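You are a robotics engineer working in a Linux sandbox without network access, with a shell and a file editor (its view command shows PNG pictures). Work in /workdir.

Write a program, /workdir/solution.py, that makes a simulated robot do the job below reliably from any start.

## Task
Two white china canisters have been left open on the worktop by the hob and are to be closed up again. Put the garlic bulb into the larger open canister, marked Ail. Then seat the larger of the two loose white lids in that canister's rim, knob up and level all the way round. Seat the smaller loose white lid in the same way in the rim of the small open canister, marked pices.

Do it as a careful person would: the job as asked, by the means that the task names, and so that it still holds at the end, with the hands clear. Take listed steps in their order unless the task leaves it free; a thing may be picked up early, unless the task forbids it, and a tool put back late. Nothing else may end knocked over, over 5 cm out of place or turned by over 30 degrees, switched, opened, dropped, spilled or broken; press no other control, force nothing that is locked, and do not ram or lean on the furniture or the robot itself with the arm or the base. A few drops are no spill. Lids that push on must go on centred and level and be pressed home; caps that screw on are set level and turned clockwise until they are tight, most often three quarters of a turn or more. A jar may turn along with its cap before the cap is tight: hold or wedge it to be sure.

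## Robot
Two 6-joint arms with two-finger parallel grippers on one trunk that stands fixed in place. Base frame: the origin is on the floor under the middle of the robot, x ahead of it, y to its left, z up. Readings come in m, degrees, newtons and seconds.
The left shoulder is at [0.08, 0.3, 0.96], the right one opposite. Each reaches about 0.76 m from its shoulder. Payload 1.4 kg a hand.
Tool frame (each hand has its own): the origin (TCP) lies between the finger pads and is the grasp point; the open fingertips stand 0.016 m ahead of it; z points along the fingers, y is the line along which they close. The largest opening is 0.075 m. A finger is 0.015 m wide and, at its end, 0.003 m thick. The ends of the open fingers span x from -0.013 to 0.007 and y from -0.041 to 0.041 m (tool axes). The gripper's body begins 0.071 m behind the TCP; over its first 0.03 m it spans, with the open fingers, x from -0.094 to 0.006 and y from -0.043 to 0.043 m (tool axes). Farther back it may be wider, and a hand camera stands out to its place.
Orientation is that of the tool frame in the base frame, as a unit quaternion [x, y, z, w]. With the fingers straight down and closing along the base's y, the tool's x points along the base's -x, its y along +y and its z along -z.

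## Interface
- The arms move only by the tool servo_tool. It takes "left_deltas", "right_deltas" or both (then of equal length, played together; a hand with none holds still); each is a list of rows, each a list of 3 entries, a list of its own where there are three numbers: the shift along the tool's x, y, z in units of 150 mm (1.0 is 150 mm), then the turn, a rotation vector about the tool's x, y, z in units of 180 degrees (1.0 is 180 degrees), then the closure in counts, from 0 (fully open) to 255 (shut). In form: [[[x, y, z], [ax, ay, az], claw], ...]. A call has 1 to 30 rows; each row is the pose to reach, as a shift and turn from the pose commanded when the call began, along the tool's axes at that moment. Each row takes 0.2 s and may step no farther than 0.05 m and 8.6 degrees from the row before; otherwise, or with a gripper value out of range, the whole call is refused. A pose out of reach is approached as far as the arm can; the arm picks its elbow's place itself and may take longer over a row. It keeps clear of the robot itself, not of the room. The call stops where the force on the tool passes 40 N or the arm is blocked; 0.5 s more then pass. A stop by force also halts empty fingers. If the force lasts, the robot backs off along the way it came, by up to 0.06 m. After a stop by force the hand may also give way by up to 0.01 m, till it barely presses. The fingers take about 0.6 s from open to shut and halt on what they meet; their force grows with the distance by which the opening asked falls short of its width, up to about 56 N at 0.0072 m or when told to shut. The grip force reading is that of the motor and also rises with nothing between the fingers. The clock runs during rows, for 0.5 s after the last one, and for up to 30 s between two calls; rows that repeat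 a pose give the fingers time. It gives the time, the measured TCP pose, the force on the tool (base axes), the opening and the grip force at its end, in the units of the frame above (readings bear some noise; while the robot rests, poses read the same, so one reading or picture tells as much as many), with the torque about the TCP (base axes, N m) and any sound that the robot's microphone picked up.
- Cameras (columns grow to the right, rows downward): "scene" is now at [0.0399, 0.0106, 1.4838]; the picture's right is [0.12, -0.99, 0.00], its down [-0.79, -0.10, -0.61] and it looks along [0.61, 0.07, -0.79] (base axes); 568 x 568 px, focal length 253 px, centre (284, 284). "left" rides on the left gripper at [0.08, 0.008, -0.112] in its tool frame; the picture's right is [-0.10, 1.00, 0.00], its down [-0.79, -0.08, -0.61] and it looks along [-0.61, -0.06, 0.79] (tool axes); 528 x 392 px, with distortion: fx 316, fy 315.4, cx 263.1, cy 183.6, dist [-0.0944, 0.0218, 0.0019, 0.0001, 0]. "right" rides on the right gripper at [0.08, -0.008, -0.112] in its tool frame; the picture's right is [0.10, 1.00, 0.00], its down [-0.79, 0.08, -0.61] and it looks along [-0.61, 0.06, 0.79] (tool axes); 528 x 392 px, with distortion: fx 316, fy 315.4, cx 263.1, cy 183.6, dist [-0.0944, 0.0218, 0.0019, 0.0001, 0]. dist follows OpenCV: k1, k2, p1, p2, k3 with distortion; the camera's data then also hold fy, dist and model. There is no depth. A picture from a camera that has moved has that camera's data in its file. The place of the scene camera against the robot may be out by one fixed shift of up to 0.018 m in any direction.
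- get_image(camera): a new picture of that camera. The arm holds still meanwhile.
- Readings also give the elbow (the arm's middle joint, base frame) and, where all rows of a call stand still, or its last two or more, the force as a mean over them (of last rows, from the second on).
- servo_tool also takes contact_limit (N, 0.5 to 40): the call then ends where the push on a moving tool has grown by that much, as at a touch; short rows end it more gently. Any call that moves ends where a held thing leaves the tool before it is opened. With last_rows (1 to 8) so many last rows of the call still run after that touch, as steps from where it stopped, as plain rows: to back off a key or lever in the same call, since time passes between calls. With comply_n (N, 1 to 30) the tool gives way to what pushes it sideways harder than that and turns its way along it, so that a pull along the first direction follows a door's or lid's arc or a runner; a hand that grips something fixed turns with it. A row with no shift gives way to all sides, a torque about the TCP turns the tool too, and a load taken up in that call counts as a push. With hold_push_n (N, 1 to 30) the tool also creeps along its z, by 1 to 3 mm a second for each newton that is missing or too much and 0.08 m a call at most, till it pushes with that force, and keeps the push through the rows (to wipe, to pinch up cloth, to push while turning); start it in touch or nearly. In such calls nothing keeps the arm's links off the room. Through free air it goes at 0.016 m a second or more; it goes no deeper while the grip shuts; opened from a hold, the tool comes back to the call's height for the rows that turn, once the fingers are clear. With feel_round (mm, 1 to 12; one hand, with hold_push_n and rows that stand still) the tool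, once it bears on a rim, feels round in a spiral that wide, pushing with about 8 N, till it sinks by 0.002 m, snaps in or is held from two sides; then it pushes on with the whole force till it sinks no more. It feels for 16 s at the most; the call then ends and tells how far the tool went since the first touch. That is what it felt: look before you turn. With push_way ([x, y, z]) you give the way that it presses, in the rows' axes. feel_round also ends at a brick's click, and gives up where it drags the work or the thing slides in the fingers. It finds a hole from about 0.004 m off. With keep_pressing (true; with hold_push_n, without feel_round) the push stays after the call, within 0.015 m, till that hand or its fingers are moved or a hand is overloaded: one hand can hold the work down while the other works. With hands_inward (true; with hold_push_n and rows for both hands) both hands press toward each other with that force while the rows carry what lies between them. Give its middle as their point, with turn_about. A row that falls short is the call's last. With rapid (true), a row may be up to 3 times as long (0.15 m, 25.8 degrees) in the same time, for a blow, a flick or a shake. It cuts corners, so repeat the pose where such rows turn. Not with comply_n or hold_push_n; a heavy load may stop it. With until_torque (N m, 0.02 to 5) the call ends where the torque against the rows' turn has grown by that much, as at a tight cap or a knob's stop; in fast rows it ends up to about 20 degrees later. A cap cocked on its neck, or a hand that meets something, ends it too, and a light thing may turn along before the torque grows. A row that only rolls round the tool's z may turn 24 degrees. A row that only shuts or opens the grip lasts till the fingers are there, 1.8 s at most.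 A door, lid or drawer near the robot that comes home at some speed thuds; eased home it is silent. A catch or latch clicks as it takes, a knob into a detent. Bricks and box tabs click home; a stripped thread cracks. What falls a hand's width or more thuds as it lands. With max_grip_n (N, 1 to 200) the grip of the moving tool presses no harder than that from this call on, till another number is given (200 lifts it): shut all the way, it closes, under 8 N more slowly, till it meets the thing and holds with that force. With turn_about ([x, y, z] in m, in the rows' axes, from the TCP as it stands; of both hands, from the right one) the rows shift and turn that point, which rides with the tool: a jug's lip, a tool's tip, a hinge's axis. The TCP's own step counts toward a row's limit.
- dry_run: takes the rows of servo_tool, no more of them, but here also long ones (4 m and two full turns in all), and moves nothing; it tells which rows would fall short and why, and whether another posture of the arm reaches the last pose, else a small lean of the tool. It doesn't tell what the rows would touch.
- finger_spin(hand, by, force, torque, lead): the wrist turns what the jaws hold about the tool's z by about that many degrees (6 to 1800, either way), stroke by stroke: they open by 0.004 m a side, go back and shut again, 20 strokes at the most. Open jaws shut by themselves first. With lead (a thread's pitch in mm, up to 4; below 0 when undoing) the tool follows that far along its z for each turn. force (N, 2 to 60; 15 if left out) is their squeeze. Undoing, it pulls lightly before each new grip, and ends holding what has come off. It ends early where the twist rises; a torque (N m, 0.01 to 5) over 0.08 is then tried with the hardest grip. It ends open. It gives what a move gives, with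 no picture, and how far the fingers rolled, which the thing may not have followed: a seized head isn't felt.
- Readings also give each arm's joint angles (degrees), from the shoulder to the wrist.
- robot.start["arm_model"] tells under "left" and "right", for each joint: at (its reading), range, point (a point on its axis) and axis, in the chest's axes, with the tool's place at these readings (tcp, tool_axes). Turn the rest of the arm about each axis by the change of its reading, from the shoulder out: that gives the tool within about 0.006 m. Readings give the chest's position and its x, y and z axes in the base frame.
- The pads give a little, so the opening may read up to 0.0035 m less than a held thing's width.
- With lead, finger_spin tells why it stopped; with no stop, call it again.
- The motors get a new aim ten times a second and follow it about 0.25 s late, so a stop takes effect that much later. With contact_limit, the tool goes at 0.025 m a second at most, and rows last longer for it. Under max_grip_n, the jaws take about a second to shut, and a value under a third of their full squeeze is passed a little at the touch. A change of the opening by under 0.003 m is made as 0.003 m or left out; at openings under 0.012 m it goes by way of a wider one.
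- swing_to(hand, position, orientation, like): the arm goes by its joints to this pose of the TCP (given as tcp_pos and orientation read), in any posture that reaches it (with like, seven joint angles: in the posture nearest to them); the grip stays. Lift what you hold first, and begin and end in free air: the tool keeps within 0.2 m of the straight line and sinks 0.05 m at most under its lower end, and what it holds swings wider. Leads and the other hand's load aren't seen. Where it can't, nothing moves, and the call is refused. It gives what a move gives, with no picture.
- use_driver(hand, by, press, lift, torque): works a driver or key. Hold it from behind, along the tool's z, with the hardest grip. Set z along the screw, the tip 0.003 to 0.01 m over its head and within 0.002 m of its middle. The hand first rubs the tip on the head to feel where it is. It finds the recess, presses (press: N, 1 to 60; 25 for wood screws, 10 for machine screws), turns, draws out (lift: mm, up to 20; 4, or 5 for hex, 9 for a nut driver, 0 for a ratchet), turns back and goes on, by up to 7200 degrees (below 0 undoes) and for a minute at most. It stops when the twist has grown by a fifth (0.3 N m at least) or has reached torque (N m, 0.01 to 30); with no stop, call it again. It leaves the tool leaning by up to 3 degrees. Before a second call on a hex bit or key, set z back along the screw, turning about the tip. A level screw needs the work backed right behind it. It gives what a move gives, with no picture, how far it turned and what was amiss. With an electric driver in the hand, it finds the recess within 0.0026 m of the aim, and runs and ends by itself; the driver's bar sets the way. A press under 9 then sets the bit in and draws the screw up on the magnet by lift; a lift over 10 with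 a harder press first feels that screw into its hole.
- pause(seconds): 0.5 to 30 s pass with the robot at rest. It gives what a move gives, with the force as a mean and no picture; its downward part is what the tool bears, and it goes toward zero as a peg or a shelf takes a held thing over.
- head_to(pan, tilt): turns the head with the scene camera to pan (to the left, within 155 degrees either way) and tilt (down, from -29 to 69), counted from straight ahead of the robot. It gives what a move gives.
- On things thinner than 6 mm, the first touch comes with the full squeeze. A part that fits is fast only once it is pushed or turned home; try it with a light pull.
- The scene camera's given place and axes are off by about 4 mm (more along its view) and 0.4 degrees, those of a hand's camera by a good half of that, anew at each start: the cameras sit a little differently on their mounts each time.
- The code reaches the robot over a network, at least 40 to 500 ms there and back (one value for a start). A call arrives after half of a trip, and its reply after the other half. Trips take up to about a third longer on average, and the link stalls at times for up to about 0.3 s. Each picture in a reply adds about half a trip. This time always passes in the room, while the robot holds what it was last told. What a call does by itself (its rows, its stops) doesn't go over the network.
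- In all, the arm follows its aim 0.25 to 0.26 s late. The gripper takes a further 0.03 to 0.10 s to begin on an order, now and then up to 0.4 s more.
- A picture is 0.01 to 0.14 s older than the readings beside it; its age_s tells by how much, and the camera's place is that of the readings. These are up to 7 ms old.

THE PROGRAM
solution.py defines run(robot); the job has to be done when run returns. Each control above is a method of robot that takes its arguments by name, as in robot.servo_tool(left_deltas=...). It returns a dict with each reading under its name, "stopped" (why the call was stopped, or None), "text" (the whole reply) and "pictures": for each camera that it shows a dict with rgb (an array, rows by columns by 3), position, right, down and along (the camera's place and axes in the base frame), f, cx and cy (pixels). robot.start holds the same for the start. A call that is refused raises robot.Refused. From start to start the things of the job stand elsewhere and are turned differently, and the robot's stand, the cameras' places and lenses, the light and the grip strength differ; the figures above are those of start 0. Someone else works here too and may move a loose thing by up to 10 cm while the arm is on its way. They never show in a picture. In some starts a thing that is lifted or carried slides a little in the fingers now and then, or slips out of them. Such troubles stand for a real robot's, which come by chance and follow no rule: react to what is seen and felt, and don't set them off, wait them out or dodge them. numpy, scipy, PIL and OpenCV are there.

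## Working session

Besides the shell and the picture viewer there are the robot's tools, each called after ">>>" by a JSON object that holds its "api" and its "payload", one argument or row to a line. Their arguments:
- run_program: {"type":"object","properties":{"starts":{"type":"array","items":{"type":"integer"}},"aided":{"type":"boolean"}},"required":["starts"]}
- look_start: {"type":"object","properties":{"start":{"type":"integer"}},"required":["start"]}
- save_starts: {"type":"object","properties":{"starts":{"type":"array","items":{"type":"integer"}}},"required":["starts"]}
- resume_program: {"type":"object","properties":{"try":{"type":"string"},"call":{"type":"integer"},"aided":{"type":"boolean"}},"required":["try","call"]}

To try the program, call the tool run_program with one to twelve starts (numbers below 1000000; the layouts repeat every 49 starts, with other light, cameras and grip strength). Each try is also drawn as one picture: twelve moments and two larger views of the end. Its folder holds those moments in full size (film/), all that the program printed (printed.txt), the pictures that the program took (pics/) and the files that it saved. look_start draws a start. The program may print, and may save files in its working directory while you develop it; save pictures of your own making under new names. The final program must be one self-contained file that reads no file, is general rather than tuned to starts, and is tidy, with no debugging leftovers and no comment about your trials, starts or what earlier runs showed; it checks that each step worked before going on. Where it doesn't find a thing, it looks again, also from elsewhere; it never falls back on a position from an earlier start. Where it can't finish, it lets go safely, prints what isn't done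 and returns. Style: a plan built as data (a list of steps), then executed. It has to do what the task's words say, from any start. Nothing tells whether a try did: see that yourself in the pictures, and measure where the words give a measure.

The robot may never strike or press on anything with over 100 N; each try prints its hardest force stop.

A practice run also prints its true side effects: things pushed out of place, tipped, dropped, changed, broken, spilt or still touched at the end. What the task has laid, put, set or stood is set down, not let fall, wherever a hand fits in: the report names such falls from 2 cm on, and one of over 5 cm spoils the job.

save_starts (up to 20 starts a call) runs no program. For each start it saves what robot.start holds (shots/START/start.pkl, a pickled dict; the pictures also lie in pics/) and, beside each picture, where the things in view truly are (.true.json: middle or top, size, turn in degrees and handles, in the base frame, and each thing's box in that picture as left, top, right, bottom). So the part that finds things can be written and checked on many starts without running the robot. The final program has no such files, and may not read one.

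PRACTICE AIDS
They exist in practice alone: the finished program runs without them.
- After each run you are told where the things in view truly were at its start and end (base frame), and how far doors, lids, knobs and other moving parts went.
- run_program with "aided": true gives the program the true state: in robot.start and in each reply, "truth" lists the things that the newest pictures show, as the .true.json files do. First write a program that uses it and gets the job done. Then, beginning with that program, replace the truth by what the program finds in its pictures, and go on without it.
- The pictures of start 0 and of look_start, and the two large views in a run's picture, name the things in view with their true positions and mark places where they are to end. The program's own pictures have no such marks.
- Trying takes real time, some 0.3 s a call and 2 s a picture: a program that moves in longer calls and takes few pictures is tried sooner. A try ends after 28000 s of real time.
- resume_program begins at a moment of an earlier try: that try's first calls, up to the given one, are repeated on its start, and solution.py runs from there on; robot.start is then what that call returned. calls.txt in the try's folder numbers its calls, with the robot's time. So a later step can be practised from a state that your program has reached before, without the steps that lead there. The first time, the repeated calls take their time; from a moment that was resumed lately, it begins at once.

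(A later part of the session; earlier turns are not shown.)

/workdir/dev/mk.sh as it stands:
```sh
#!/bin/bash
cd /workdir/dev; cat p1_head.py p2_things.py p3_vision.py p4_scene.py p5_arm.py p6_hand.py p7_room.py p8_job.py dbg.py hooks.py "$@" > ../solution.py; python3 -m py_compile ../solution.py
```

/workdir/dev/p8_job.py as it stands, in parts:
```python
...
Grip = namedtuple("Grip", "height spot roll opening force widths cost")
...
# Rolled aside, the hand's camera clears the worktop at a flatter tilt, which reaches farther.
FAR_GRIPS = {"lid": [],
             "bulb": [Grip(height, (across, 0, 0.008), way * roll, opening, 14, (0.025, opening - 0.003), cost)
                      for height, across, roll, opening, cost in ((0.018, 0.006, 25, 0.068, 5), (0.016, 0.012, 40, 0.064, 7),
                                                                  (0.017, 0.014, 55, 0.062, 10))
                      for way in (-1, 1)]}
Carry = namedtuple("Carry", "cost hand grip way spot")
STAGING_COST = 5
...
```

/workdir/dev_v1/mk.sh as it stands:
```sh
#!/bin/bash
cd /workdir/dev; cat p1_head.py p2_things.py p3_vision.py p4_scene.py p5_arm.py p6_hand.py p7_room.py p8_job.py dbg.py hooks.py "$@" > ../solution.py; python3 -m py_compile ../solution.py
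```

```bash
cd /workdir/dev; cat p5_arm.py p6_hand.py p7_room.py dbg.py hooks.py v.sh
```

```text
# ---------------------------------------------------------------- the arm's reach

SIDE = {"left": 1.0, "right": -1.0}
UPPER_ARM, FOREARM, FOREARM_BEND = 0.264, math.hypot(0.06, 0.245), math.atan2(0.06, 0.245)
WRIST_LINK = 0.074
WRIST = np.array([-0.044, 0.0, -0.1663])


def arm_foot(side):
    return np.array([0.06, 0.3 * SIDE[side], 0.96])


def bearing(side, point):
    way = np.asarray(point)[:2] - arm_foot(side)[:2]
    return math.degrees(math.atan2(way[1], way[0]))


def aim(heading, tilt, roll=0.0):
    """Tool axes with the fingers tilted from straight down toward the heading."""
    return rot("z", heading) @ rot("y", 180.0 - tilt) @ rot("z", roll)


def home_pose(side):
    p = np.array([0.33, 0.35 * SIDE[side], 1.10])
    return p, aim(bearing(side, p), 35)


def lookout_pose(side):
    p = np.array([0.38, 0.2 * SIDE[side], 1.12])
    return p, aim(bearing(side, p), 24)


def solve_arm(side, p, R):
    """For a tool pose: the joint angles, the places of elbow and wrist joint, and the reach to spare."""
    wrist = p + R @ WRIST
    swing = math.radians(bearing(side, wrist))
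    out = np.array([math.cos(swing), math.sin(swing), 0.0])
    across = np.array([-out[1], out[0], 0.0])
    sideways = float(R[:, 2] @ across)
    link = R[:, 2] - sideways * across
    link /= norm(link) + 1e-12
    shoulder, joint = arm_foot(side) + 0.02 * out, wrist - WRIST_LINK * link
    r, z = (joint - shoulder) @ out, joint[2] - shoulder[2]
    bend = math.acos(max(-1.0, min(1.0, (r * r + z * z - UPPER_ARM ** 2 - FOREARM ** 2) / (2 * UPPER_ARM * FOREARM))))
    lift = math.atan2(r, z) - math.atan2(FOREARM * math.sin(bend), UPPER_ARM + FOREARM * math.cos(bend))
    pitch = math.atan2(link @ out, link[2]) % (2 * math.pi)
    under = math.cos(pitch) * out - math.sin(pitch) * UP
    roll = math.atan2(-R[:, 1] @ under, R[:, 0] @ under)
    q = np.degrees([swing, lift, bend + FOREARM_BEND, pitch - lift - bend - FOREARM_BEND,
                    math.asin(max(-1.0, min(1.0, sideways))), roll])
    elbow = shoulder + UPPER_ARM * (math.sin(lift) * out + math.cos(lift) * UP)
    return q, (elbow, joint), UPPER_ARM + FOREARM - math.hypot(r, z)


def arm_pose(side, q):
    """The tool pose at joint angles as solve_arm gives them."""
    out = rot("z", q[0])[:, 0]
    lift, fore, pitch = np.radians(np.cumsum(q[1:4]))
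    wrist = arm_foot(side) + 0.02 * out
    for length, angle in ((UPPER_ARM, lift), (FOREARM, fore - FOREARM_BEND), (WRIST_LINK, pitch)):
        wrist = wrist + length * (math.sin(angle) * out + math.cos(angle) * UP)
    R = rot("z", q[0]) @ rot("y", math.degrees(pitch)) @ rot("x", -q[4]) @ rot("z", q[5])
    return wrist - R @ WRIST, R


# ---------------------------------------------------------------- a hand

FULL_OPENING = 0.075
FINGER_EDGE = np.array([(-0.044, 0.0, -0.0391), (-0.0303, 0.0, -0.0191), (-0.0159, 0.0, 0.0029),
                        (-0.0039, 0.0, 0.0156), (0.0021, 0.0022, 0.0226), (0.0051, 0.0036, 0.0181),
                        (0.0051, 0.0067, -0.0021), (0.0051, 0.0134, -0.0221), (0.0051, 0.0222, -0.0421),
                        (0.0051, 0.026, -0.058), (-0.03, 0.0, -0.07)])
# Degrees by which friction leaves each joint behind its order, turning backward and forward.
LAG = np.array([[-0.12, -1.1, -0.5, -0.55, -0.2, -0.3], [0.12, 0.6, 0.6, 0.5, 0.2, 0.3]])


def straight(first, last, step, degrees):
    """Poses along the straight way from one pose to another, in steps no longer than these."""
    (p, R), shift, way = first, last[0] - first[0], turn_of(first[1].T @ last[1])
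    count = max(1, math.ceil(max(norm(shift) / step, math.degrees(norm(way)) / degrees)))
    return [(p + shift * k / count, R @ turn(way * k / count)) for k in range(1, count + 1)]


def closure_for(opening):
    return round(255 * (1 - opening / FULL_OPENING))


class Hand:
    """One arm. Poses are where the tool truly is, as far as the pictures have shown it."""

    def __init__(self, robot, side):
        self.robot, self.side = robot, side
        self.shift, self.twist, self.sighted = np.zeros(3), np.eye(3), None
        self.closure, self.load, self.load_pose, self.grip = 0, None, None, None
        self.lag, self.taken_from = LAG.copy(), None
        self.note(robot.start)
        self.order = p, R = self.read
        camera = View(robot.start["pictures"][side])
        self.mount = R.T @ (camera.p - p), R.T @ camera.R
        self.mount_error, self.mount_weight = np.zeros(3), np.eye(3) / 0.004 ** 2

    def note(self, reply):
        self.read = (np.array(reply[self.side + "_tcp_pos"], float),
                     Rotation.from_quat(reply[self.side + "_orientation"]).as_matrix())
        self.opening = reply[self.side + "_opening"]
        self.force = np.array(reply[self.side + "_force"], float)

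    def true(self, p, R):
        return p + R @ WRIST + self.shift - R @ self.twist @ WRIST, R @ self.twist

    def as_read(self, p, R):
        return p + R @ WRIST - self.shift - R @ self.twist.T @ WRIST, R @ self.twist.T

    @property
    def pose(self):
        return self.true(*self.read)

    @property
    def parked(self):
        return norm(self.pose[0] - home_pose(self.side)[0]) < 0.05

    def is_at(self, p, flat, high):
        off = self.pose[0] - p
        return norm(off[:2]) < flat and abs(off[2]) < high

    @property
    def doubt(self):
        """How far the pose may be off, as a share of what a long move brings."""
        if self.sighted is None:
            return 1.6
        return min(1.0, 0.15 + norm(self.read[0] - self.sighted[0]) / 0.4 + angle_between(self.read[1], self.sighted[1]) / 90)

    def send(self, poses, **options):
        """Order poses (as the arm reads them), one a row; gives the reason for a stop, or None."""
        orders = [order for pair in zip([self.order] + poses, poses) for order in straight(*pair, 0.048, 8.4)]
        for first in range(0, len(orders), 30):
            (p, R), part = self.order, orders[first:first + 30]
            rows = [[(R.T @ (q - p) / 0.15).tolist(), (turn_of(R.T @ S) / math.pi).tolist(), self.closure]
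                    for q, S in part]
            reply = self.robot.servo_tool(**{self.side + "_deltas": rows}, **options)
            self.note(reply)
            self.order = part[-1]
            stopped = reply["stopped"] or ("out of reach" if "out of reach" in reply["text"] else None)
            if stopped:
                self.order = self.read
                return stopped
        return None

    def follow(self, path, learning=0.0):
        """Move through poses (as the arm reads them), with each joint ordered ahead by its lag."""
        last, way, orders = solve_arm(self.side, *self.read)[0], np.zeros(6), []
        for pose in path:
            q = solve_arm(self.side, *pose)[0]
            way, last = np.clip(way + (q - last) / (0.3 * LAG[1]), -1, 1), q
            q = q + self.lag.mean(0) + way * (self.lag[1] - self.lag[0]) / 2
            q[2] = max(q[2], 21.0)
            orders.append(arm_pose(self.side, q))
        stopped = self.send(orders + orders[-1:])
        missing = last - solve_arm(self.side, *self.read)[0]
        if not stopped:
            self.lag = np.clip(self.lag + learning * missing * [way < -0.9, way > 0.9], LAG - 0.6, LAG + 0.6)
        return stopped

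    def nudge(self, p, R, learning=0.4):
        """Move straight to a pose, slowing down toward its end."""
        goal = self.as_read(p, R)
        path = straight(self.read, goal, 0.015, 5)
        return self.follow(path[:-1] + straight(([self.read] + path)[-2], goal, 0.004, 1.5), learning)

    def set_opening(self, opening, rows=3, **options):
        self.closure = closure_for(opening)
        return self.send([self.order] * rows, **options)

    def fingers(self):
        return [(FINGER_EDGE + (0, self.opening / 2, 0)) * (1, way, 1) for way in (-1, 1)]

    def find_mount(self, view):
        """Learn where the camera sits on the hand from the outline of the fingers."""
        light = cv2.GaussianBlur(np.log(view.rgb.mean(2) + 25), (0, 0), 0.8)
        steps = np.arange(0.1, 8, 0.2)
        k, share = steps.astype(int), (steps % 1)[:, None]
        error, view.R = self.mount_error, self.mount[1]
        for reach in (14, 10, 6, 4, 3):
            view.p = self.mount[0] + error
            points, normals = [], []
            for way, edge in zip((-1, 1), self.fingers()):
                run = view.project(edge[k + 1]) - view.project(edge[k])
                points.append(edge[k] * (1 - share) + edge[k + 1] * share)
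                normals.append(way * np.c_[run[:, 1], -run[:, 0]] / np.linalg.norm(run, axis=1)[:, None])
            points, normals = np.concatenate(points), np.concatenate(normals)
            offset, plain = seek_edges(light, view.project(points), normals, reach, np.negative, 0.05, 0.3)
            rows, weight = -view.slopes(points, normals), plain / (1 + (offset / (0.4 * reach)) ** 2) / 4
            known = rows.T @ (rows * weight[:, None])
            error = error + np.linalg.solve(known + self.mount_weight, rows.T @ (weight * offset)
                                            - self.mount_weight @ (error - self.mount_error))
        if np.mean((plain > 0.3) & (np.abs(offset) < 1.2)) > 0.6:
            self.mount_error, self.mount_weight = error, self.mount_weight + known

    def picture(self):
        """A picture from this hand, its camera placed truly, with the gripper masked out."""
        view = View(self.robot.get_image(camera=self.side)["pictures"][self.side])
        R = view.R @ self.mount[1].T
        self.read = view.p - R @ self.mount[0], R
        if self.load is None and self.opening > 0.07:
            self.find_mount(view)
        view.p, view.R = self.mount[0] + self.mount_error, self.mount[1]
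        view.cover([view.project(edge) for edge in self.fingers()], 5)
        view.open[int(view.project(np.array([0.008, 0.0, -0.056]))[1]) - 5:] = 0
        p, R = self.pose
        view.p, view.R = p + R @ view.p, R @ view.R
        return view

    def learn(self, view):
        """Take over a camera pose that was fitted to a picture."""
        R = view.R @ self.mount[1].T
        p = view.p - R @ (self.mount[0] + self.mount_error)
        self.twist = self.read[1].T @ R
        self.shift = p + R @ WRIST - self.read[0] - self.read[1] @ WRIST
        self.sighted = self.read

    def carry_along(self):
        if self.load is not None:
            p, R = self.pose
            self.load.p, self.load.R = p + R @ self.load_pose[0], R @ self.load_pose[1]

    def take(self, thing):
        """Note how a thing lies in the fingers, which hold it midway between them."""
        p, R = self.pose
        aside = (thing.at(self.grip.height) - p) @ R[:, 1]
        self.load, self.load_pose = thing, (R.T @ (thing.p - p) - (0, aside, 0), R.T @ thing.R)

    def load_leeway(self):
        """How the load may have slid and swung in the fingers."""
        (_, R), thing = self.pose, self.load
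        slides = [np.r_[size * axis, 0, 0, 0] for size, axis in zip((0.003, 0.0005, 0.003), R.T)]
        axes, arm = (R[:, 1], thing.R[:, 2], np.cross(R[:, 1], thing.R[:, 2])), thing.p - thing.at(self.grip.height)
        swings = [math.radians(size) * np.r_[np.cross(axis, arm), axis] for size, axis in zip((7, 5, 2), axes)]
        return np.array(slides + swings).T

    def bringing(self, place, R, spot=(0.0, 0.0, 0.0)):
        """Where the TCP has to be, at axes R, for a spot of the held thing to lie at a place."""
        return place - R @ (self.load_pose[0] + self.load_pose[1] @ spot)


# ---------------------------------------------------------------- room for a hand, and ways through it

LANE = 0.41
TILTS = (20, 28, 35, 41, 46, 50, 53, 56, 59, 62, 65, 68, 72, 76, 80, 84, 88)
CRUISE = [(0.46, 1.08, 50), (0.38, 1.10, 42), (0.30, 1.11, 35), (0.50, 1.12, 65), (0.40, 1.15, 60)]


def hand_balls(hand, opening):
    """Balls (x, y, z, radius in the tool's axes) that hold the fingers, the gripper and its camera."""
    half = opening / 2
    paired = [(0.0, half + 0.002, 0.014, 0.005), (-0.003, half + 0.003, 0.002, 0.008),
              (-0.008, half + 0.005, -0.014, 0.013), (-0.016, half + 0.006, -0.034, 0.021),
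              (-0.005, half + 0.015, -0.048, 0.011), (-0.02, 0.03, -0.08, 0.028), (-0.07, 0.03, -0.08, 0.028)]
    balls = [(x, way * y, z, r) for x, y, z, r in paired for way in (-1, 1)]
    balls += [(-0.044, 0.0, z, 0.042) for z in (-0.125, -0.17, -0.22)]
    balls += [(0.08, 0.008 * SIDE[hand.side], -0.116, 0.016), (0.05, 0.0, -0.128, 0.014), (0.02, 0.0, -0.128, 0.014)]
    return np.array(balls)


def laden_balls(hand):
    """The balls of a hand as it is now, with those of its load."""
    balls = hand_balls(hand, max(hand.opening, FULL_OPENING * (1 - hand.closure / 255)))
    if hand.load is None:
        return balls
    thing, (p, R) = hand.load, hand.load_pose
    if thing.kind == "bulb":
        return np.vstack([balls, np.r_[p + 0.022 * R[:, 2], thing.radius]])
    return np.vstack([balls, np.c_[p + lathe([(thing.radius - 0.006, PLUG_DEPTH)], 12) @ R.T, np.full(12, 0.007)]])


def room(poses, balls, things):
    """For each pose, the gap between the balls and the worktop, and between them and the things."""
    centres = np.array([p for p, _ in poses])[:, None] + balls[:, :3] @ np.array([R.T for _, R in poses])
    gaps = np.ones(centres.shape[:2])
    for thing in things:
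        flat = np.abs((centres[..., :2] - thing.p[:2]) @ rot("z", thing.yaw)[:2, :2])
        power = 3 if thing.square else 2
        span = np.linalg.norm(flat, axis=2) + 1e-9
        stretch = span / (np.sum(flat ** power, 2) ** (1 / power) + 1e-9)
        for radius, top in thing.blocks():
            gaps = np.minimum(gaps, np.hypot(np.maximum(span - radius * stretch, 0),
                                             np.maximum(centres[..., 2] - thing.p[2] - top, 0)))
    lanes = np.maximum(LANE, np.array([abs(p[1]) for p, _ in poses]) + 0.07)[:, None]
    gaps = np.minimum(gaps, np.where(centres[..., 0] > 0.3, lanes + 0.03 - np.abs(centres[..., 1]), 1))
    return np.min(centres[..., 2] - WORKTOP - balls[:, 3], 1), np.min(gaps - balls[:, 3], 1)


def strain(hand, p, R):
    """How hard a pose is for the arm; infinite where it is out of reach."""
    q, _, spare = solve_arm(hand.side, *hand.as_read(p, R))
    if spare < 0.003 or abs(q[3]) > 86 or abs(q[4]) > 80 or abs(q[5]) > 110 or q[2] > 150:
        return math.inf
    return max(0.0, 0.02 - spare) * 150 + max(0.0, q[3] - 76) * 0.2 + (q[4] / 35) ** 2


def within_reach(hand, p, R):
    """The place, drawn back toward the arm as far as it has to be."""
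    inward = -rot("z", bearing(hand.side, p))[:, 0]
    places = [p + back * inward for back in np.arange(0, 0.15, 0.001)]
    return next((q for q in places if solve_arm(hand.side, *hand.as_read(q, R))[2] > 0.003), p)


def joint_path(side, *poses, step=0.04):
    """Poses, one a row, that turn the joints evenly from each of these to the next."""
    path = []
    for first, last in zip(poses, poses[1:]):
        a, b = solve_arm(side, *first)[0], solve_arm(side, *last)[0]
        coarse = [arm_pose(side, a + (b - a) * share) for share in np.linspace(0, 1, 5)]
        longest = max(max(norm(u[0] - v[0]) / step, angle_between(u[1], v[1]) / 7) for u, v in zip(coarse, coarse[1:]))
        count = math.ceil(4 * longest * math.pi / 2) + 1
        path += [arm_pose(side, a + (b - a) * (1 - math.cos(math.pi * k / count)) / 2) for k in range(1, count + 1)]
    return path


def find_route(hand, goal, things, margin=0.035):
    """Orders that bring the hand to a pose, past the things with the margin or else with the widest gap."""
    balls, start, end = laden_balls(hand), hand.read, hand.as_read(*goal)

    def gaps(orders):
        return np.minimum(*room([hand.true(*order) for order in orders], balls, things))

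    ends = [arm_foot(hand.side), hand.read[0], end[0]]
    first, last = (bearing(hand.side, p) for p in ends[1:])
    cruising = [[(np.r_[ends[0][:2] + r * rot("z", swing)[:2, 0], z], aim(swing, tilt)) for r, z, tilt in CRUISE]
                for swing in (first, (first + last) / 2, last)]
    detours = [[]] + [[via] for vias in zip(*cruising) for via in vias] + [[a, b] for a, _, b in zip(*cruising)]
    wanted, best = np.minimum(margin, gaps([start, end])), None
    for vias in detours:
        path = joint_path(hand.side, start, *vias, end)
        places = np.array([p for p, _ in path])
        needed = np.minimum(margin, np.minimum(*(gap - 0.002 + 0.15 * np.linalg.norm(places - p, axis=1)
                                                 for gap, p in zip(wanted, ends[1:]))))
        lack = max(0.0, np.max(needed - gaps(path)))
        if best is None or lack * 3000 + len(path) < best[0]:
            best = lack * 3000 + len(path), path
        if lack == 0 and not vias:
            break
    return best[1]


def ways(hand, point, things, grip):
    """The headings and tilts that bring a grip to a point, and their costs."""
    base = bearing(hand.side, point)
    found = []
    for off, tilt in itertools.product(range(-60, 61, 6), TILTS):
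        R = aim(base + off, tilt, grip.roll)
        cost = strain(hand, point - R @ grip.spot, R)
        if cost < math.inf:
            found.append((base + off, tilt, cost + abs(tilt - 42) / 25 + max(0, tilt - 72) / 6, R))
    if not found:
        return np.zeros((0, 3))
    balls = hand_balls(hand, grip.opening)
    floor, gap = room([(point - R @ grip.spot, R) for *_, R in found], balls, things)
    gap = np.minimum(gap, room([(point - R @ grip.spot - 0.03 * R[:, 2] + 0.015 * UP, R) for *_, R in found], balls, things)[1])
    rows = np.array([row[:3] for row in found])
    rows[:, 2] += np.maximum(0, 0.025 - gap) * 250 + np.maximum(0, 0.008 - floor) * 300
    return rows[(gap > 0.004) & (floor > 0.001)]


def misfit(lean, twist):
    """The cost of setting a lid down with its far edge raised by lean and turned out of line by twist."""
    return (np.where(lean < 0, (lean / 2) ** 2, lean / 6 + (lean / 14) ** 2) + np.where(lean > 36, math.inf, 0)
            + (wrap(twist, 90) / 5) ** 2)


def best_pair(thing, takes, puts, spin, level=False):
    """The cheapest way to take a thing such that it can be put down turned by spin; gives cost and way."""
    if not len(takes) or not len(puts):
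        return math.inf, None
    cost = takes[:, None, 2] + puts[:, 2]
    if thing.kind == "lid":
        lean = puts[:, 1] - takes[:, None, 1]
        cost = cost + misfit(-np.abs(lean) if level else lean, puts[:, 0] - takes[:, None, 0] - spin)
    return cost.min(), takes[cost.min(1).argmin(), :2]


import pickle
NAMES={'large canister':'garlic canister','small canister':'spice canister','large lid':'garlic canister lid','small lid':'spice canister lid','garlic':'garlic bulb','salt canister':'salt canister'}
np.set_printoptions(precision=1,suppress=True,linewidth=170)
class Spy:
    """records all calls"""
    def __init__(s,robot):
        s._r=robot;s.start=robot.start;s.Refused=robot.Refused;s.log=[('start',{},robot.start)];s.truth={};s.out=open('dbg.txt','w');s.n=0;s.t=0;s.see(robot.start)
    def see(s,rep):
        for x in rep.get('truth',[]): s.truth[x['name']]=x
        s.t=rep.get('time',s.t)
    def __getattr__(s,name):
        def call(**k):
            rep=getattr(s._r,name)(**k);s.log.append((name,k,rep));s.see(rep);return rep
        return call
    def say(s,*a):
        print('[%d %.0fs]'%(len(s.log)-1,s.t),*a,file=s.out,flush=True)
    def tr(s,name):
        x=s.truth[NAMES[name]];return '%s yaw %d tilt %d z %s'%(x['centre'],x['yaw'],x['tilt'],x['foot_top_z'])
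    def draw(s,view,things,tag):
        im=np.ascontiguousarray(view.rgb.astype(np.uint8));im[view.open<0.5]//=2
        im=cv2.resize(im,None,fx=2,fy=2,interpolation=cv2.INTER_CUBIC)
        for t,(P,N,_) in outlines(view,[t for t in things if t.p is not None],[],3).items():
            for u in view.project(P): cv2.circle(im,(int(u[0]*2+1),int(u[1]*2+1)),1,(255,0,0),-1)
        if view.rgb.shape[0]<500: im=im[::-1,::-1]
        cv2.imwrite('d%03d_%s.jpg'%(len(s.log)-1,tag.replace(' ','_')),im[...,::-1],[cv2.IMWRITE_JPEG_QUALITY,85])
    def save(s):
        pickle.dump(s.log,open('log.pkl','wb'));s.out.close()

def _hook(cls,name,after=None,before=None):
    f=getattr(cls,name)
    def g(self,*a,**k):
        if before: before(self,*a,**k)
        r=f(self,*a,**k)
        if after: after(self,r,*a,**k)
        return r
    setattr(cls,name,g)
def _pic(h,v): h.lastview=v
_hook(Hand,'picture',_pic)
def _sent(h,r,orders,**k):
    q,_,sp=solve_arm(h.side,*orders[-1])
    G.say('  send',h.side,len(orders),(r or '')[:70],' err ','spare %.0f q4 %.0f'%(sp*1000,q[3]),'F',h.force,'op %.1f'%(h.opening*1000),k or '')
_hook(Hand,'send',_sent)
def _fol(h,r,path,*a,**k):
    if len(path)>1: G.say('  send-miss',h.side,'err',(h.read[0]-path[-1][0])*1000)
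_hook(Hand,'follow',_fol)
def tilt_of(R): return math.degrees(math.acos(-R[2,2]))
def _look(j,seen,h):
    G.say('look',h.side,' '.join('%s%s:%.2f/%.2f'%(t.name[0]+t.name.split()[-1][0],'' if t in seen else '?',t.match,t.shown) for t in j.standing() if t.shown>0.05),'shift',h.shift*1000,'twist',np.degrees(turn_of(h.twist)),'tilt %.0f'%tilt_of(h.pose[1]),
      '' if h.load is None else 'LOAD %.2f %.2f grip %s lean %.1f yaw %.0f'%(h.load.match,h.load.shown,1000*(h.load_pose[0]+h.load_pose[1]@[0,0,h.grip.height]),h.load.lean,h.load.yaw)+(' TRUE '+G.tr(h.load.name) if G.truth else ''))
    for a,b in (('large lid','large canister'),('small lid','small canister')):
        l,c=j.things[a],j.things[b]
        if l.p is not None and c.p is not None and norm((l.p-c.p)[:2])<.03:
            t=''
            if G.truth:
                x,y=G.truth[NAMES[a]],G.truth[NAMES[b]];t='TRUE %s lean %d dyaw %d can %s'%((np.array(x['centre'])-y['centre']-(0,0,c.height/2+.0125))*1000,x['tilt'],wrap(x['yaw']-y['yaw'],90),y['centre'])
            G.say('    REL est',(l.at(.0185)-c.at(c.height+.0125))*1000,'lean %.1f dyaw %.0f'%(l.lean,wrap(l.yaw-c.yaw,90)),t)
    G.draw(h.lastview,list(j.things.values()),h.side)
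_hook(Job,'look',_look)
def _survey(j,r,*a,**k):
    G.say('survey',' '.join('%s(%.0f,%.0f,%.0f)%.2f'%(t.name[0]+t.name.split()[-1][0],t.p[0]*1000,t.p[1]*1000,t.yaw,getattr(t,'merit',0)) for t in j.things.values() if t.p is not None))
_hook(Job,'survey',_survey)
def spy(robot):
    global G
    G=Spy(robot);return G
def _plan(j,r,t,c): G.say('PLAN',t.name,'cost %.1f'%r.cost,r.hand.side,'grip %.0f/%d'%(r.grip.spot[2]*1000,r.grip.roll),'way',r.way,'off bearing %.0f'%(r.way[0]-bearing(r.hand.side,t.p)),'off axis %.0f'%wrap(r.way[0]-t.yaw,90),r.spot and (r.spot[0]*100,r.spot[1]))
_hook(Job,'plan_carry',_plan)
_hook(Job,'way_to_put',lambda j,r,h,*a,**k:G.say('PUT',np.array(r),'tilt now %.0f'%tilt_of(h.pose[1])))
_init=Trouble.__init__
def _tr(s,*a): _init(s,*a);G.say('TROUBLE',*a)
Trouble.__init__=_tr
_run=run
def run(robot):
    try: _run(spy(robot))
    finally: G.save()
#!/bin/bash
# brief view of a run: v.sh RUNDIR [from] [to] ; S=1 shows sends
awk -v a=${2:-0} -v b=${3:-9999} '{n=substr($1,2)+0} n>=a&&n<=b' /workdir/runs/$1*/dbg.txt | { if [ -z "$S" ]; then grep -v "send.* err" ; else cat; fi; } | sed -E 's/ +/ /g; s/\[ /[/g; s/ z \[[^]]*\]//; s/ can \[.*//; s/twist \[[^]]*\] //' | cut -c1-${W:-200}
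```

```bash
cd /workdir/dev; python3 - <<'E'
s=open('p8_job.py').read()
a=s.index('FAR_GRIPS = {');b=s.index('Carry = namedtuple')
s=s[:a]+'''FAR_GRIPS = {"lid": [],
             "bulb": [Grip(height, (across, 0, 0.008), way * roll, opening, 14, (0.03, opening - 0.003), cost)
                      for height, across, roll, opening, cost in ((0.0225, 0.002, 25, 0.07, 5), (0.0228, 0.008, 35, 0.068, 7),
                                                                  (0.0244, 0.0127, 45, 0.066, 10), (0.0284, 0.0162, 55, 0.066, 14))
                      for way in (-1, 1)]}
'''+s[b:]
open('p8_job.py','w').write(s)
E
./mk.sh; export OMP_NUM_THREADS=1; cat fake.py; time python3 fake.py 18 24 8 34
```

```text
"""crude stand-in robot: python3 fake.py START... ; runs ../solution.py in /tmp/fake/START"""
import sys,os,pickle,time,traceback,numpy as np,cv2,math,io,contextlib
from scipy.spatial.transform import Rotation
src=open('/workdir/solution.py').read()
TR=pickle.load(open('/tmp/truths.pkl','rb'))
NM={'large canister':'garlic canister','small canister':'spice canister','large lid':'garlic canister lid','small lid':'spice canister lid','garlic':'garlic bulb','salt canister':'salt canister'}
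class Refused(Exception): pass
class Fake:
    Refused=Refused
    def __init__(s,n,M):
        s.M=M;s.rng=np.random.default_rng(n);st=pickle.load(open(f'/workdir/shots/{n%49}/start.pkl','rb'));s.st=st;s.t=0;s.calls=0;s.hits={}
        s.T=M['make_things']()
        for k,t in list(s.T.items()):
            if NM[k] in TR[n%49]: x=TR[n%49][NM[k]];t.stand(*x['centre'][:2],x['yaw'])
            else: del s.T[k]
        s.H={h:M['Hand'](type('R',(),{'start':st}),h) for h in('left','right')}
        for h in s.H.values(): h.shift=s.rng.normal(0,.004,3);h.twist=M['turn'](s.rng.normal(0,.025,3));h.op=.075
        s.cam={k:v for k,v in st['pictures']['scene'].items() if k!='rgb'};s.sshift=s.rng.normal(0,.007,3)*(1,1,0)
        s.start=dict(st);s.start.pop('truth',0);s.start['pictures']=dict(st['pictures'],scene=s.get_image('scene')['pictures']['scene'])
    def truth(s):
        return [dict(name=NM[k],centre=np.round(t.at(t.height/2),3).tolist(),yaw=t.yaw,tilt=t.lean,foot_top_z=0) for k,t in s.T.items()]
    def reply(s,stopped=None,text=''):
        r=dict(stopped=stopped,text=text,time=s.t,truth=s.truth())
        for k,h in s.H.items():
            r[k+'_tcp_pos']=h.read[0].tolist();r[k+'_orientation']=Rotation.from_matrix(h.read[1]).as_quat().tolist();r[k+'_opening']=h.op;r[k+'_force']=[0,0,0];r[k+'_grip_force']=0
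        return r
    def servo_tool(s,left_deltas=None,right_deltas=None,**k):
        M=s.M;s.calls+=1;text=''
        for side,rows in(('left',left_deltas),('right',right_deltas)):
            if rows is None: continue
            h=s.H[side];p0,R0=h.order;prev=h.order
            if not 0<len(rows)<=30: raise Refused('rows')
            for d,a,c in rows:
                p,R=p0+R0@np.array(d)*.15,R0@M['turn'](np.array(a)*np.pi)
                if np.linalg.norm(p-prev[0])>.05 or M['angle_between'](R,prev[1])>8.6 or not 0<=c<=255: raise Refused('step')
                prev=p,R;q,_,sp=M['solve_arm'](side,p,R);s.t+=.2
                if sp<0 or abs(q[3])>88.5: text='out of reach';h.order=h.read;break
                h.order=p,R;L=M['LAG'];h.read=M['arm_pose'](side,np.clip(M['solve_arm'](side,*h.read)[0],q-L[1],q-L[0]));h.carry_along();op=.075*(1-c/255);P,Q=h.pose
                if h.load is None:
                    for t in s.T.values():
                        if t.kind in('lid','bulb'):
                            for z,w in ((.029,.0172),) if t.kind=='lid' else ((.02,.052),):
                                if op<w<=h.op and np.linalg.norm(t.at(z)-P)<(.013 if t.kind=='lid' else .022) and h.load is None: h.grip=M['GRIPS'][t.kind][0];h.take(t);h.w=w
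                if h.load is not None and op>h.w:
                    t=h.load;h.load=None;z=.9
                    for c_ in s.T.values():
                        if c_.kind=='canister' and np.linalg.norm(c_.p[:2]-t.p[:2])<.03: z=.9+(c_.height-.006 if t.kind=='lid' else .005)
                    s.hits['fall '+t.name]=round(t.p[2]-z,3);t.stand(*t.p[:2],t.yaw);t.p[2]=z
                h.op=max(op,h.w) if h.load is not None else op
                B=M['hand_balls'](h,h.op)
                if P[0]>.35 or P[2]>.95:
                  for t in s.T.values():
                    if t is not h.load and np.linalg.norm(t.p[:2]-P[:2])>.035:
                        f,g=M['room']([(P,Q)],B if h.load is None else np.r_[B,M['load_balls'](h)],[t])
                        if g[0]<0: s.hits[t.name]=min(s.hits.get(t.name,0),round(float(g[0]),3))
                        if f[0]<0 and P[2]>.9: s.hits['top']=min(s.hits.get('top',0),round(float(f[0]),3))
        s.t+=.6;return s.reply(None,text)
    def pause(s,seconds): return s.reply()
    def head_to(s,pan,tilt):
        r=s.M['rot'];R=r('z',pan)@r('y',tilt);s.cam.update(along=R[:,0],right=-R[:,1],down=-R[:,2]);return s.reply()
    def get_image(s,camera):
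        M=s.M;s.calls+=1
        if camera=='scene':
            pic=dict(s.cam,rgb=np.zeros((568,568,3),np.uint8));v=M['View'](pic);v.p=v.p+s.sshift
        else:
            h=s.H[camera];pic=dict(s.st['pictures'][camera]);p,R=h.read;C=R@h.mount[1]
            pic.update(position=p+R@h.mount[0],right=C[:,0],down=C[:,1],along=C[:,2]);v=M['View'](pic);p,R=h.pose;v.p,v.R=p+R@h.mount[0],R@h.mount[1]
        im=np.zeros(v.rgb.shape,np.uint8);im[:]=(205,160,95)
        if camera=='scene':
            o=s.st['pictures']['scene']['rgb']
            if s.cam['along'] is s.st['pictures']['scene']['along']:
                w=M['wood_of'](M['View'](s.st['pictures']['scene']));im[cv2.morphologyEx(w,cv2.MORPH_CLOSE,np.ones((45,45)))<.5]=(40,40,45)
        def fill(poly,c): cv2.fillPoly(im,[np.round(poly*16).astype(np.int32)],c,cv2.LINE_AA,4);
        for t in sorted(s.T.values(),key=lambda t:-np.linalg.norm(t.at(t.height)-v.p)):
            if not v.faces(t) or(t.kind=='bulb' and abs(t.p[2]-.905)<1e-6): continue
            for part in t.parts:
                P=M['contour'](v,t.p+part@t.R.T,9)[2];fill(P+(P.mean(0)-P)/np.linalg.norm(P.mean(0)-P,axis=1)[:,None]*.6,(235,235,240))
            if t.mouth is not None and v.p[2]>t.at(t.height)[2]: fill(M['contour'](v,t.p+t.mouth@t.R.T,9)[2],(140,145,155))
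        if camera!='scene':
            h.opening=h.op
            for e in h.fingers(): fill(v.project(p+e@R.T),(15,15,15))
        pic['rgb']=im;return dict(stopped=None,text='',pictures={camera:pic},truth=s.truth())
def one(n):
    os.makedirs(f'/tmp/fake/{n}',exist_ok=True);os.chdir(f'/tmp/fake/{n}');os.system('rm -f *');M={};exec(compile(src,'/workdir/solution.py','exec'),M);M0={};exec(src.split('import pickle')[0],M0)
    F=Fake(n,M0);t=time.process_time();o=io.StringIO()
    with contextlib.redirect_stdout(o):
        try: M['run'](F)
        except Exception: print(traceback.format_exc()[-900:])
    T=F.T;d=lambda a,b:'%.0f/%.0f'%(1000*np.linalg.norm(T[a].p[:2]-T[b].p[:2]),M0['wrap'](T[a].yaw-T[b].yaw,90))
    return f"{n} cpu {time.process_time()-t:.0f} t {F.t:.0f} calls {F.calls} g {d('garlic','large canister').split('/')[0]} L {d('large lid','large canister')} l {d('small lid','small canister')} { {k:float(v) for k,v in F.hits.items() if not(k.startswith('fall') and abs(v)<.01)} } {o.getvalue().strip()}"
if __name__=='__main__':
    import multiprocessing as mp
    cv2.setNumThreads(1)
    with mp.Pool(2) as P:
        for r in P.imap(one,[int(a) for a in sys.argv[1:]]): print(r,flush=True)
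18 cpu 5 t 15 calls 11 g 268 L 150/23 l 219/7 {'top': -0.01} ~~^^^^^^^^^^^^^
  File "/workdir/solution.py", line 1155, in pick
    hand.set_opening(0, rows=5, max_grip_n=grip.force)
    ~~~~~~~~~~~~~~~~^^^^^^^^^^^^^^^^^^^^^^^^^^^^^^^^^^
  File "/workdir/solution.py", line 659, in set_opening
    return self.send([self.order] * rows, **options)
           ~~~~~~~~~^^^^^^^^^^^^^^^^^^^^^^^^^^^^^^^^
  File "/workdir/solution.py", line 1391, in g
    r=f(self,*a,**k)
  File "/workdir/solution.py", line 627, in send
    reply = self.robot.servo_tool(**{self.side + "_deltas": rows}, **options)
  File "/workdir/solution.py", line 1371, in call
    rep=getattr(s._r,name)(**k);s.log.append((name,k,rep));s.see(rep);return rep
  File "/workdir/dev/fake.py", line 54, in servo_tool
    f,g=M['room']([(P,Q)],B if h.load is None else np.r_[B,M['load_balls'](h)],[t])
                                                           ~^^^^^^^^^^^^^^
KeyError: 'load_balls'
24 cpu 3 t 15 calls 11 g 364 L 250/-27 l 197/-26 {'top': -0.018} ~~^^^^^^^^^^^^^
  File "/workdir/solution.py", line 1155, in pick
    hand.set_opening(0, rows=5, max_grip_n=grip.force)
    ~~~~~~~~~~~~~~~~^^^^^^^^^^^^^^^^^^^^^^^^^^^^^^^^^^
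  File "/workdir/solution.py", line 659, in set_opening
    return self.send([self.order] * rows, **options)
           ~~~~~~~~~^^^^^^^^^^^^^^^^^^^^^^^^^^^^^^^^
  File "/workdir/solution.py", line 1391, in g
    r=f(self,*a,**k)
  File "/workdir/solution.py", line 627, in send
    reply = self.robot.servo_tool(**{self.side + "_deltas": rows}, **options)
  File "/workdir/solution.py", line 1371, in call
    rep=getattr(s._r,name)(**k);s.log.append((name,k,rep));s.see(rep);return rep
  File "/workdir/dev/fake.py", line 54, in servo_tool
    f,g=M['room']([(P,Q)],B if h.load is None else np.r_[B,M['load_balls'](h)],[t])
                                                           ~^^^^^^^^^^^^^^
KeyError: 'load_balls'
8 cpu 9 t 29 calls 18 g 404 L 147/-42 l 137/27 {'top': -0.01} put the garlic into the large canister: the left hand doesn't reach the garlic that way
~~^^^^^^^^^^^^^
  File "/workdir/solution.py", line 1155, in pick
    hand.set_opening(0, rows=5, max_grip_n=grip.force)
    ~~~~~~~~~~~~~~~~^^^^^^^^^^^^^^^^^^^^^^^^^^^^^^^^^^
  File "/workdir/solution.py", line 659, in set_opening
    return self.send([self.order] * rows, **options)
           ~~~~~~~~~^^^^^^^^^^^^^^^^^^^^^^^^^^^^^^^^
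  File "/workdir/solution.py", line 1391, in g
    r=f(self,*a,**k)
  File "/workdir/solution.py", line 627, in send
    reply = self.robot.servo_tool(**{self.side + "_deltas": rows}, **options)
  File "/workdir/solution.py", line 1371, in call
    rep=getattr(s._r,name)(**k);s.log.append((name,k,rep));s.see(rep);return rep
  File "/workdir/dev/fake.py", line 54, in servo_tool
    f,g=M['room']([(P,Q)],B if h.load is None else np.r_[B,M['load_balls'](h)],[t])
                                                           ~^^^^^^^^^^^^^^
KeyError: 'load_balls'
34 cpu 9 t 19 calls 12 g 295 L 227/37 l 288/29 {'top': -0.002} ~~^^^^^^^^^^^^^
  File "/workdir/solution.py", line 1155, in pick
    hand.set_opening(0, rows=5, max_grip_n=grip.force)
    ~~~~~~~~~~~~~~~~^^^^^^^^^^^^^^^^^^^^^^^^^^^^^^^^^^
  File "/workdir/solution.py", line 659, in set_opening
    return self.send([self.order] * rows, **options)
           ~~~~~~~~~^^^^^^^^^^^^^^^^^^^^^^^^^^^^^^^^
  File "/workdir/solution.py", line 1391, in g
    r=f(self,*a,**k)
  File "/workdir/solution.py", line 627, in send
    reply = self.robot.servo_tool(**{self.side + "_deltas": rows}, **options)
  File "/workdir/solution.py", line 1371, in call
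    rep=getattr(s._r,name)(**k);s.log.append((name,k,rep));s.see(rep);return rep
  File "/workdir/dev/fake.py", line 54, in servo_tool
    f,g=M['room']([(P,Q)],B if h.load is None else np.r_[B,M['load_balls'](h)],[t])
                                                           ~^^^^^^^^^^^^^^
KeyError: 'load_balls'
real	0m15.350s
user	0m27.895s
sys	0m0.482s
```

```bash
cd /workdir/dev; sed -i "s/B if h.load is None else np.r_\[B,M\['load_balls'\](h)\]/M['laden_balls'](h)/; s/B=M\['hand_balls'\](h,h.op)/h.opening=h.op;h.closure=c/; s/if f\[0\]<0 and P\[2\]>.9:/if f[0]<0 and P[2]>.9 and s.calls>2 and h.load is None:/" fake.py;  export OMP_NUM_THREADS=1; time python3 fake.py 18 24 8 34
```

```text
18 cpu 27 t 100 calls 77 g 1 L 0/-0 l 1/-0 {'top': -0.01, 'fall garlic': 0.094} 
24 cpu 13 t 160 calls 77 g 363 L 250/-27 l 197/-26 {'top': -0.011} put the garlic into the large canister: the left hand doesn't see the large canister where it was
put the garlic into the large canister: the left hand doesn't see the large canister where it was
put the garlic into the large canister: the left hand doesn't see the large canister where it was
put the garlic into the large canister: the left hand doesn't see the large canister where it was
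put the garlic into the large canister: the left hand doesn't see the large canister where it was
put the garlic into the large canister: the left hand doesn't see the large canister where it was
put the garlic into the large canister: the left hand doesn't see the large canister where it was
put the garlic into the large canister: the left hand doesn't see the large canister where it was
Not done: put the garlic into the large canister; seat the large lid on the large canister; seat the small lid on the small canister
8 cpu 38 t 262 calls 152 g 2 L 0/0 l 138/36 {'top': -0.01, 'fall garlic': 0.094} put the garlic into the large canister: the left hand doesn't reach the garlic that way
seat the small lid on the small canister: the left hand doesn't see the small canister where it was
seat the small lid on the small canister: the left hand doesn't see the small canister where it was
seat the small lid on the small canister: the left hand doesn't see the small canister where it was
seat the small lid on the small canister: the left hand doesn't see the small canister where it was
seat the small lid on the small canister: the left hand doesn't see the small canister where it was
seat the small lid on the small canister: the left hand doesn't see the small canister where it was
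seat the small lid on the small canister: the left hand doesn't see the small canister where it was
seat the small lid on the small canister: the left hand doesn't see the small canister where it was
Not done: seat the small lid on the small canister
34 cpu 31 t 141 calls 97 g 4 L 0/0 l 0/0 {'fall garlic': 0.094, 'top': -0.001} 
real	0m58.758s
user	1m48.005s
sys	0m1.839s
```

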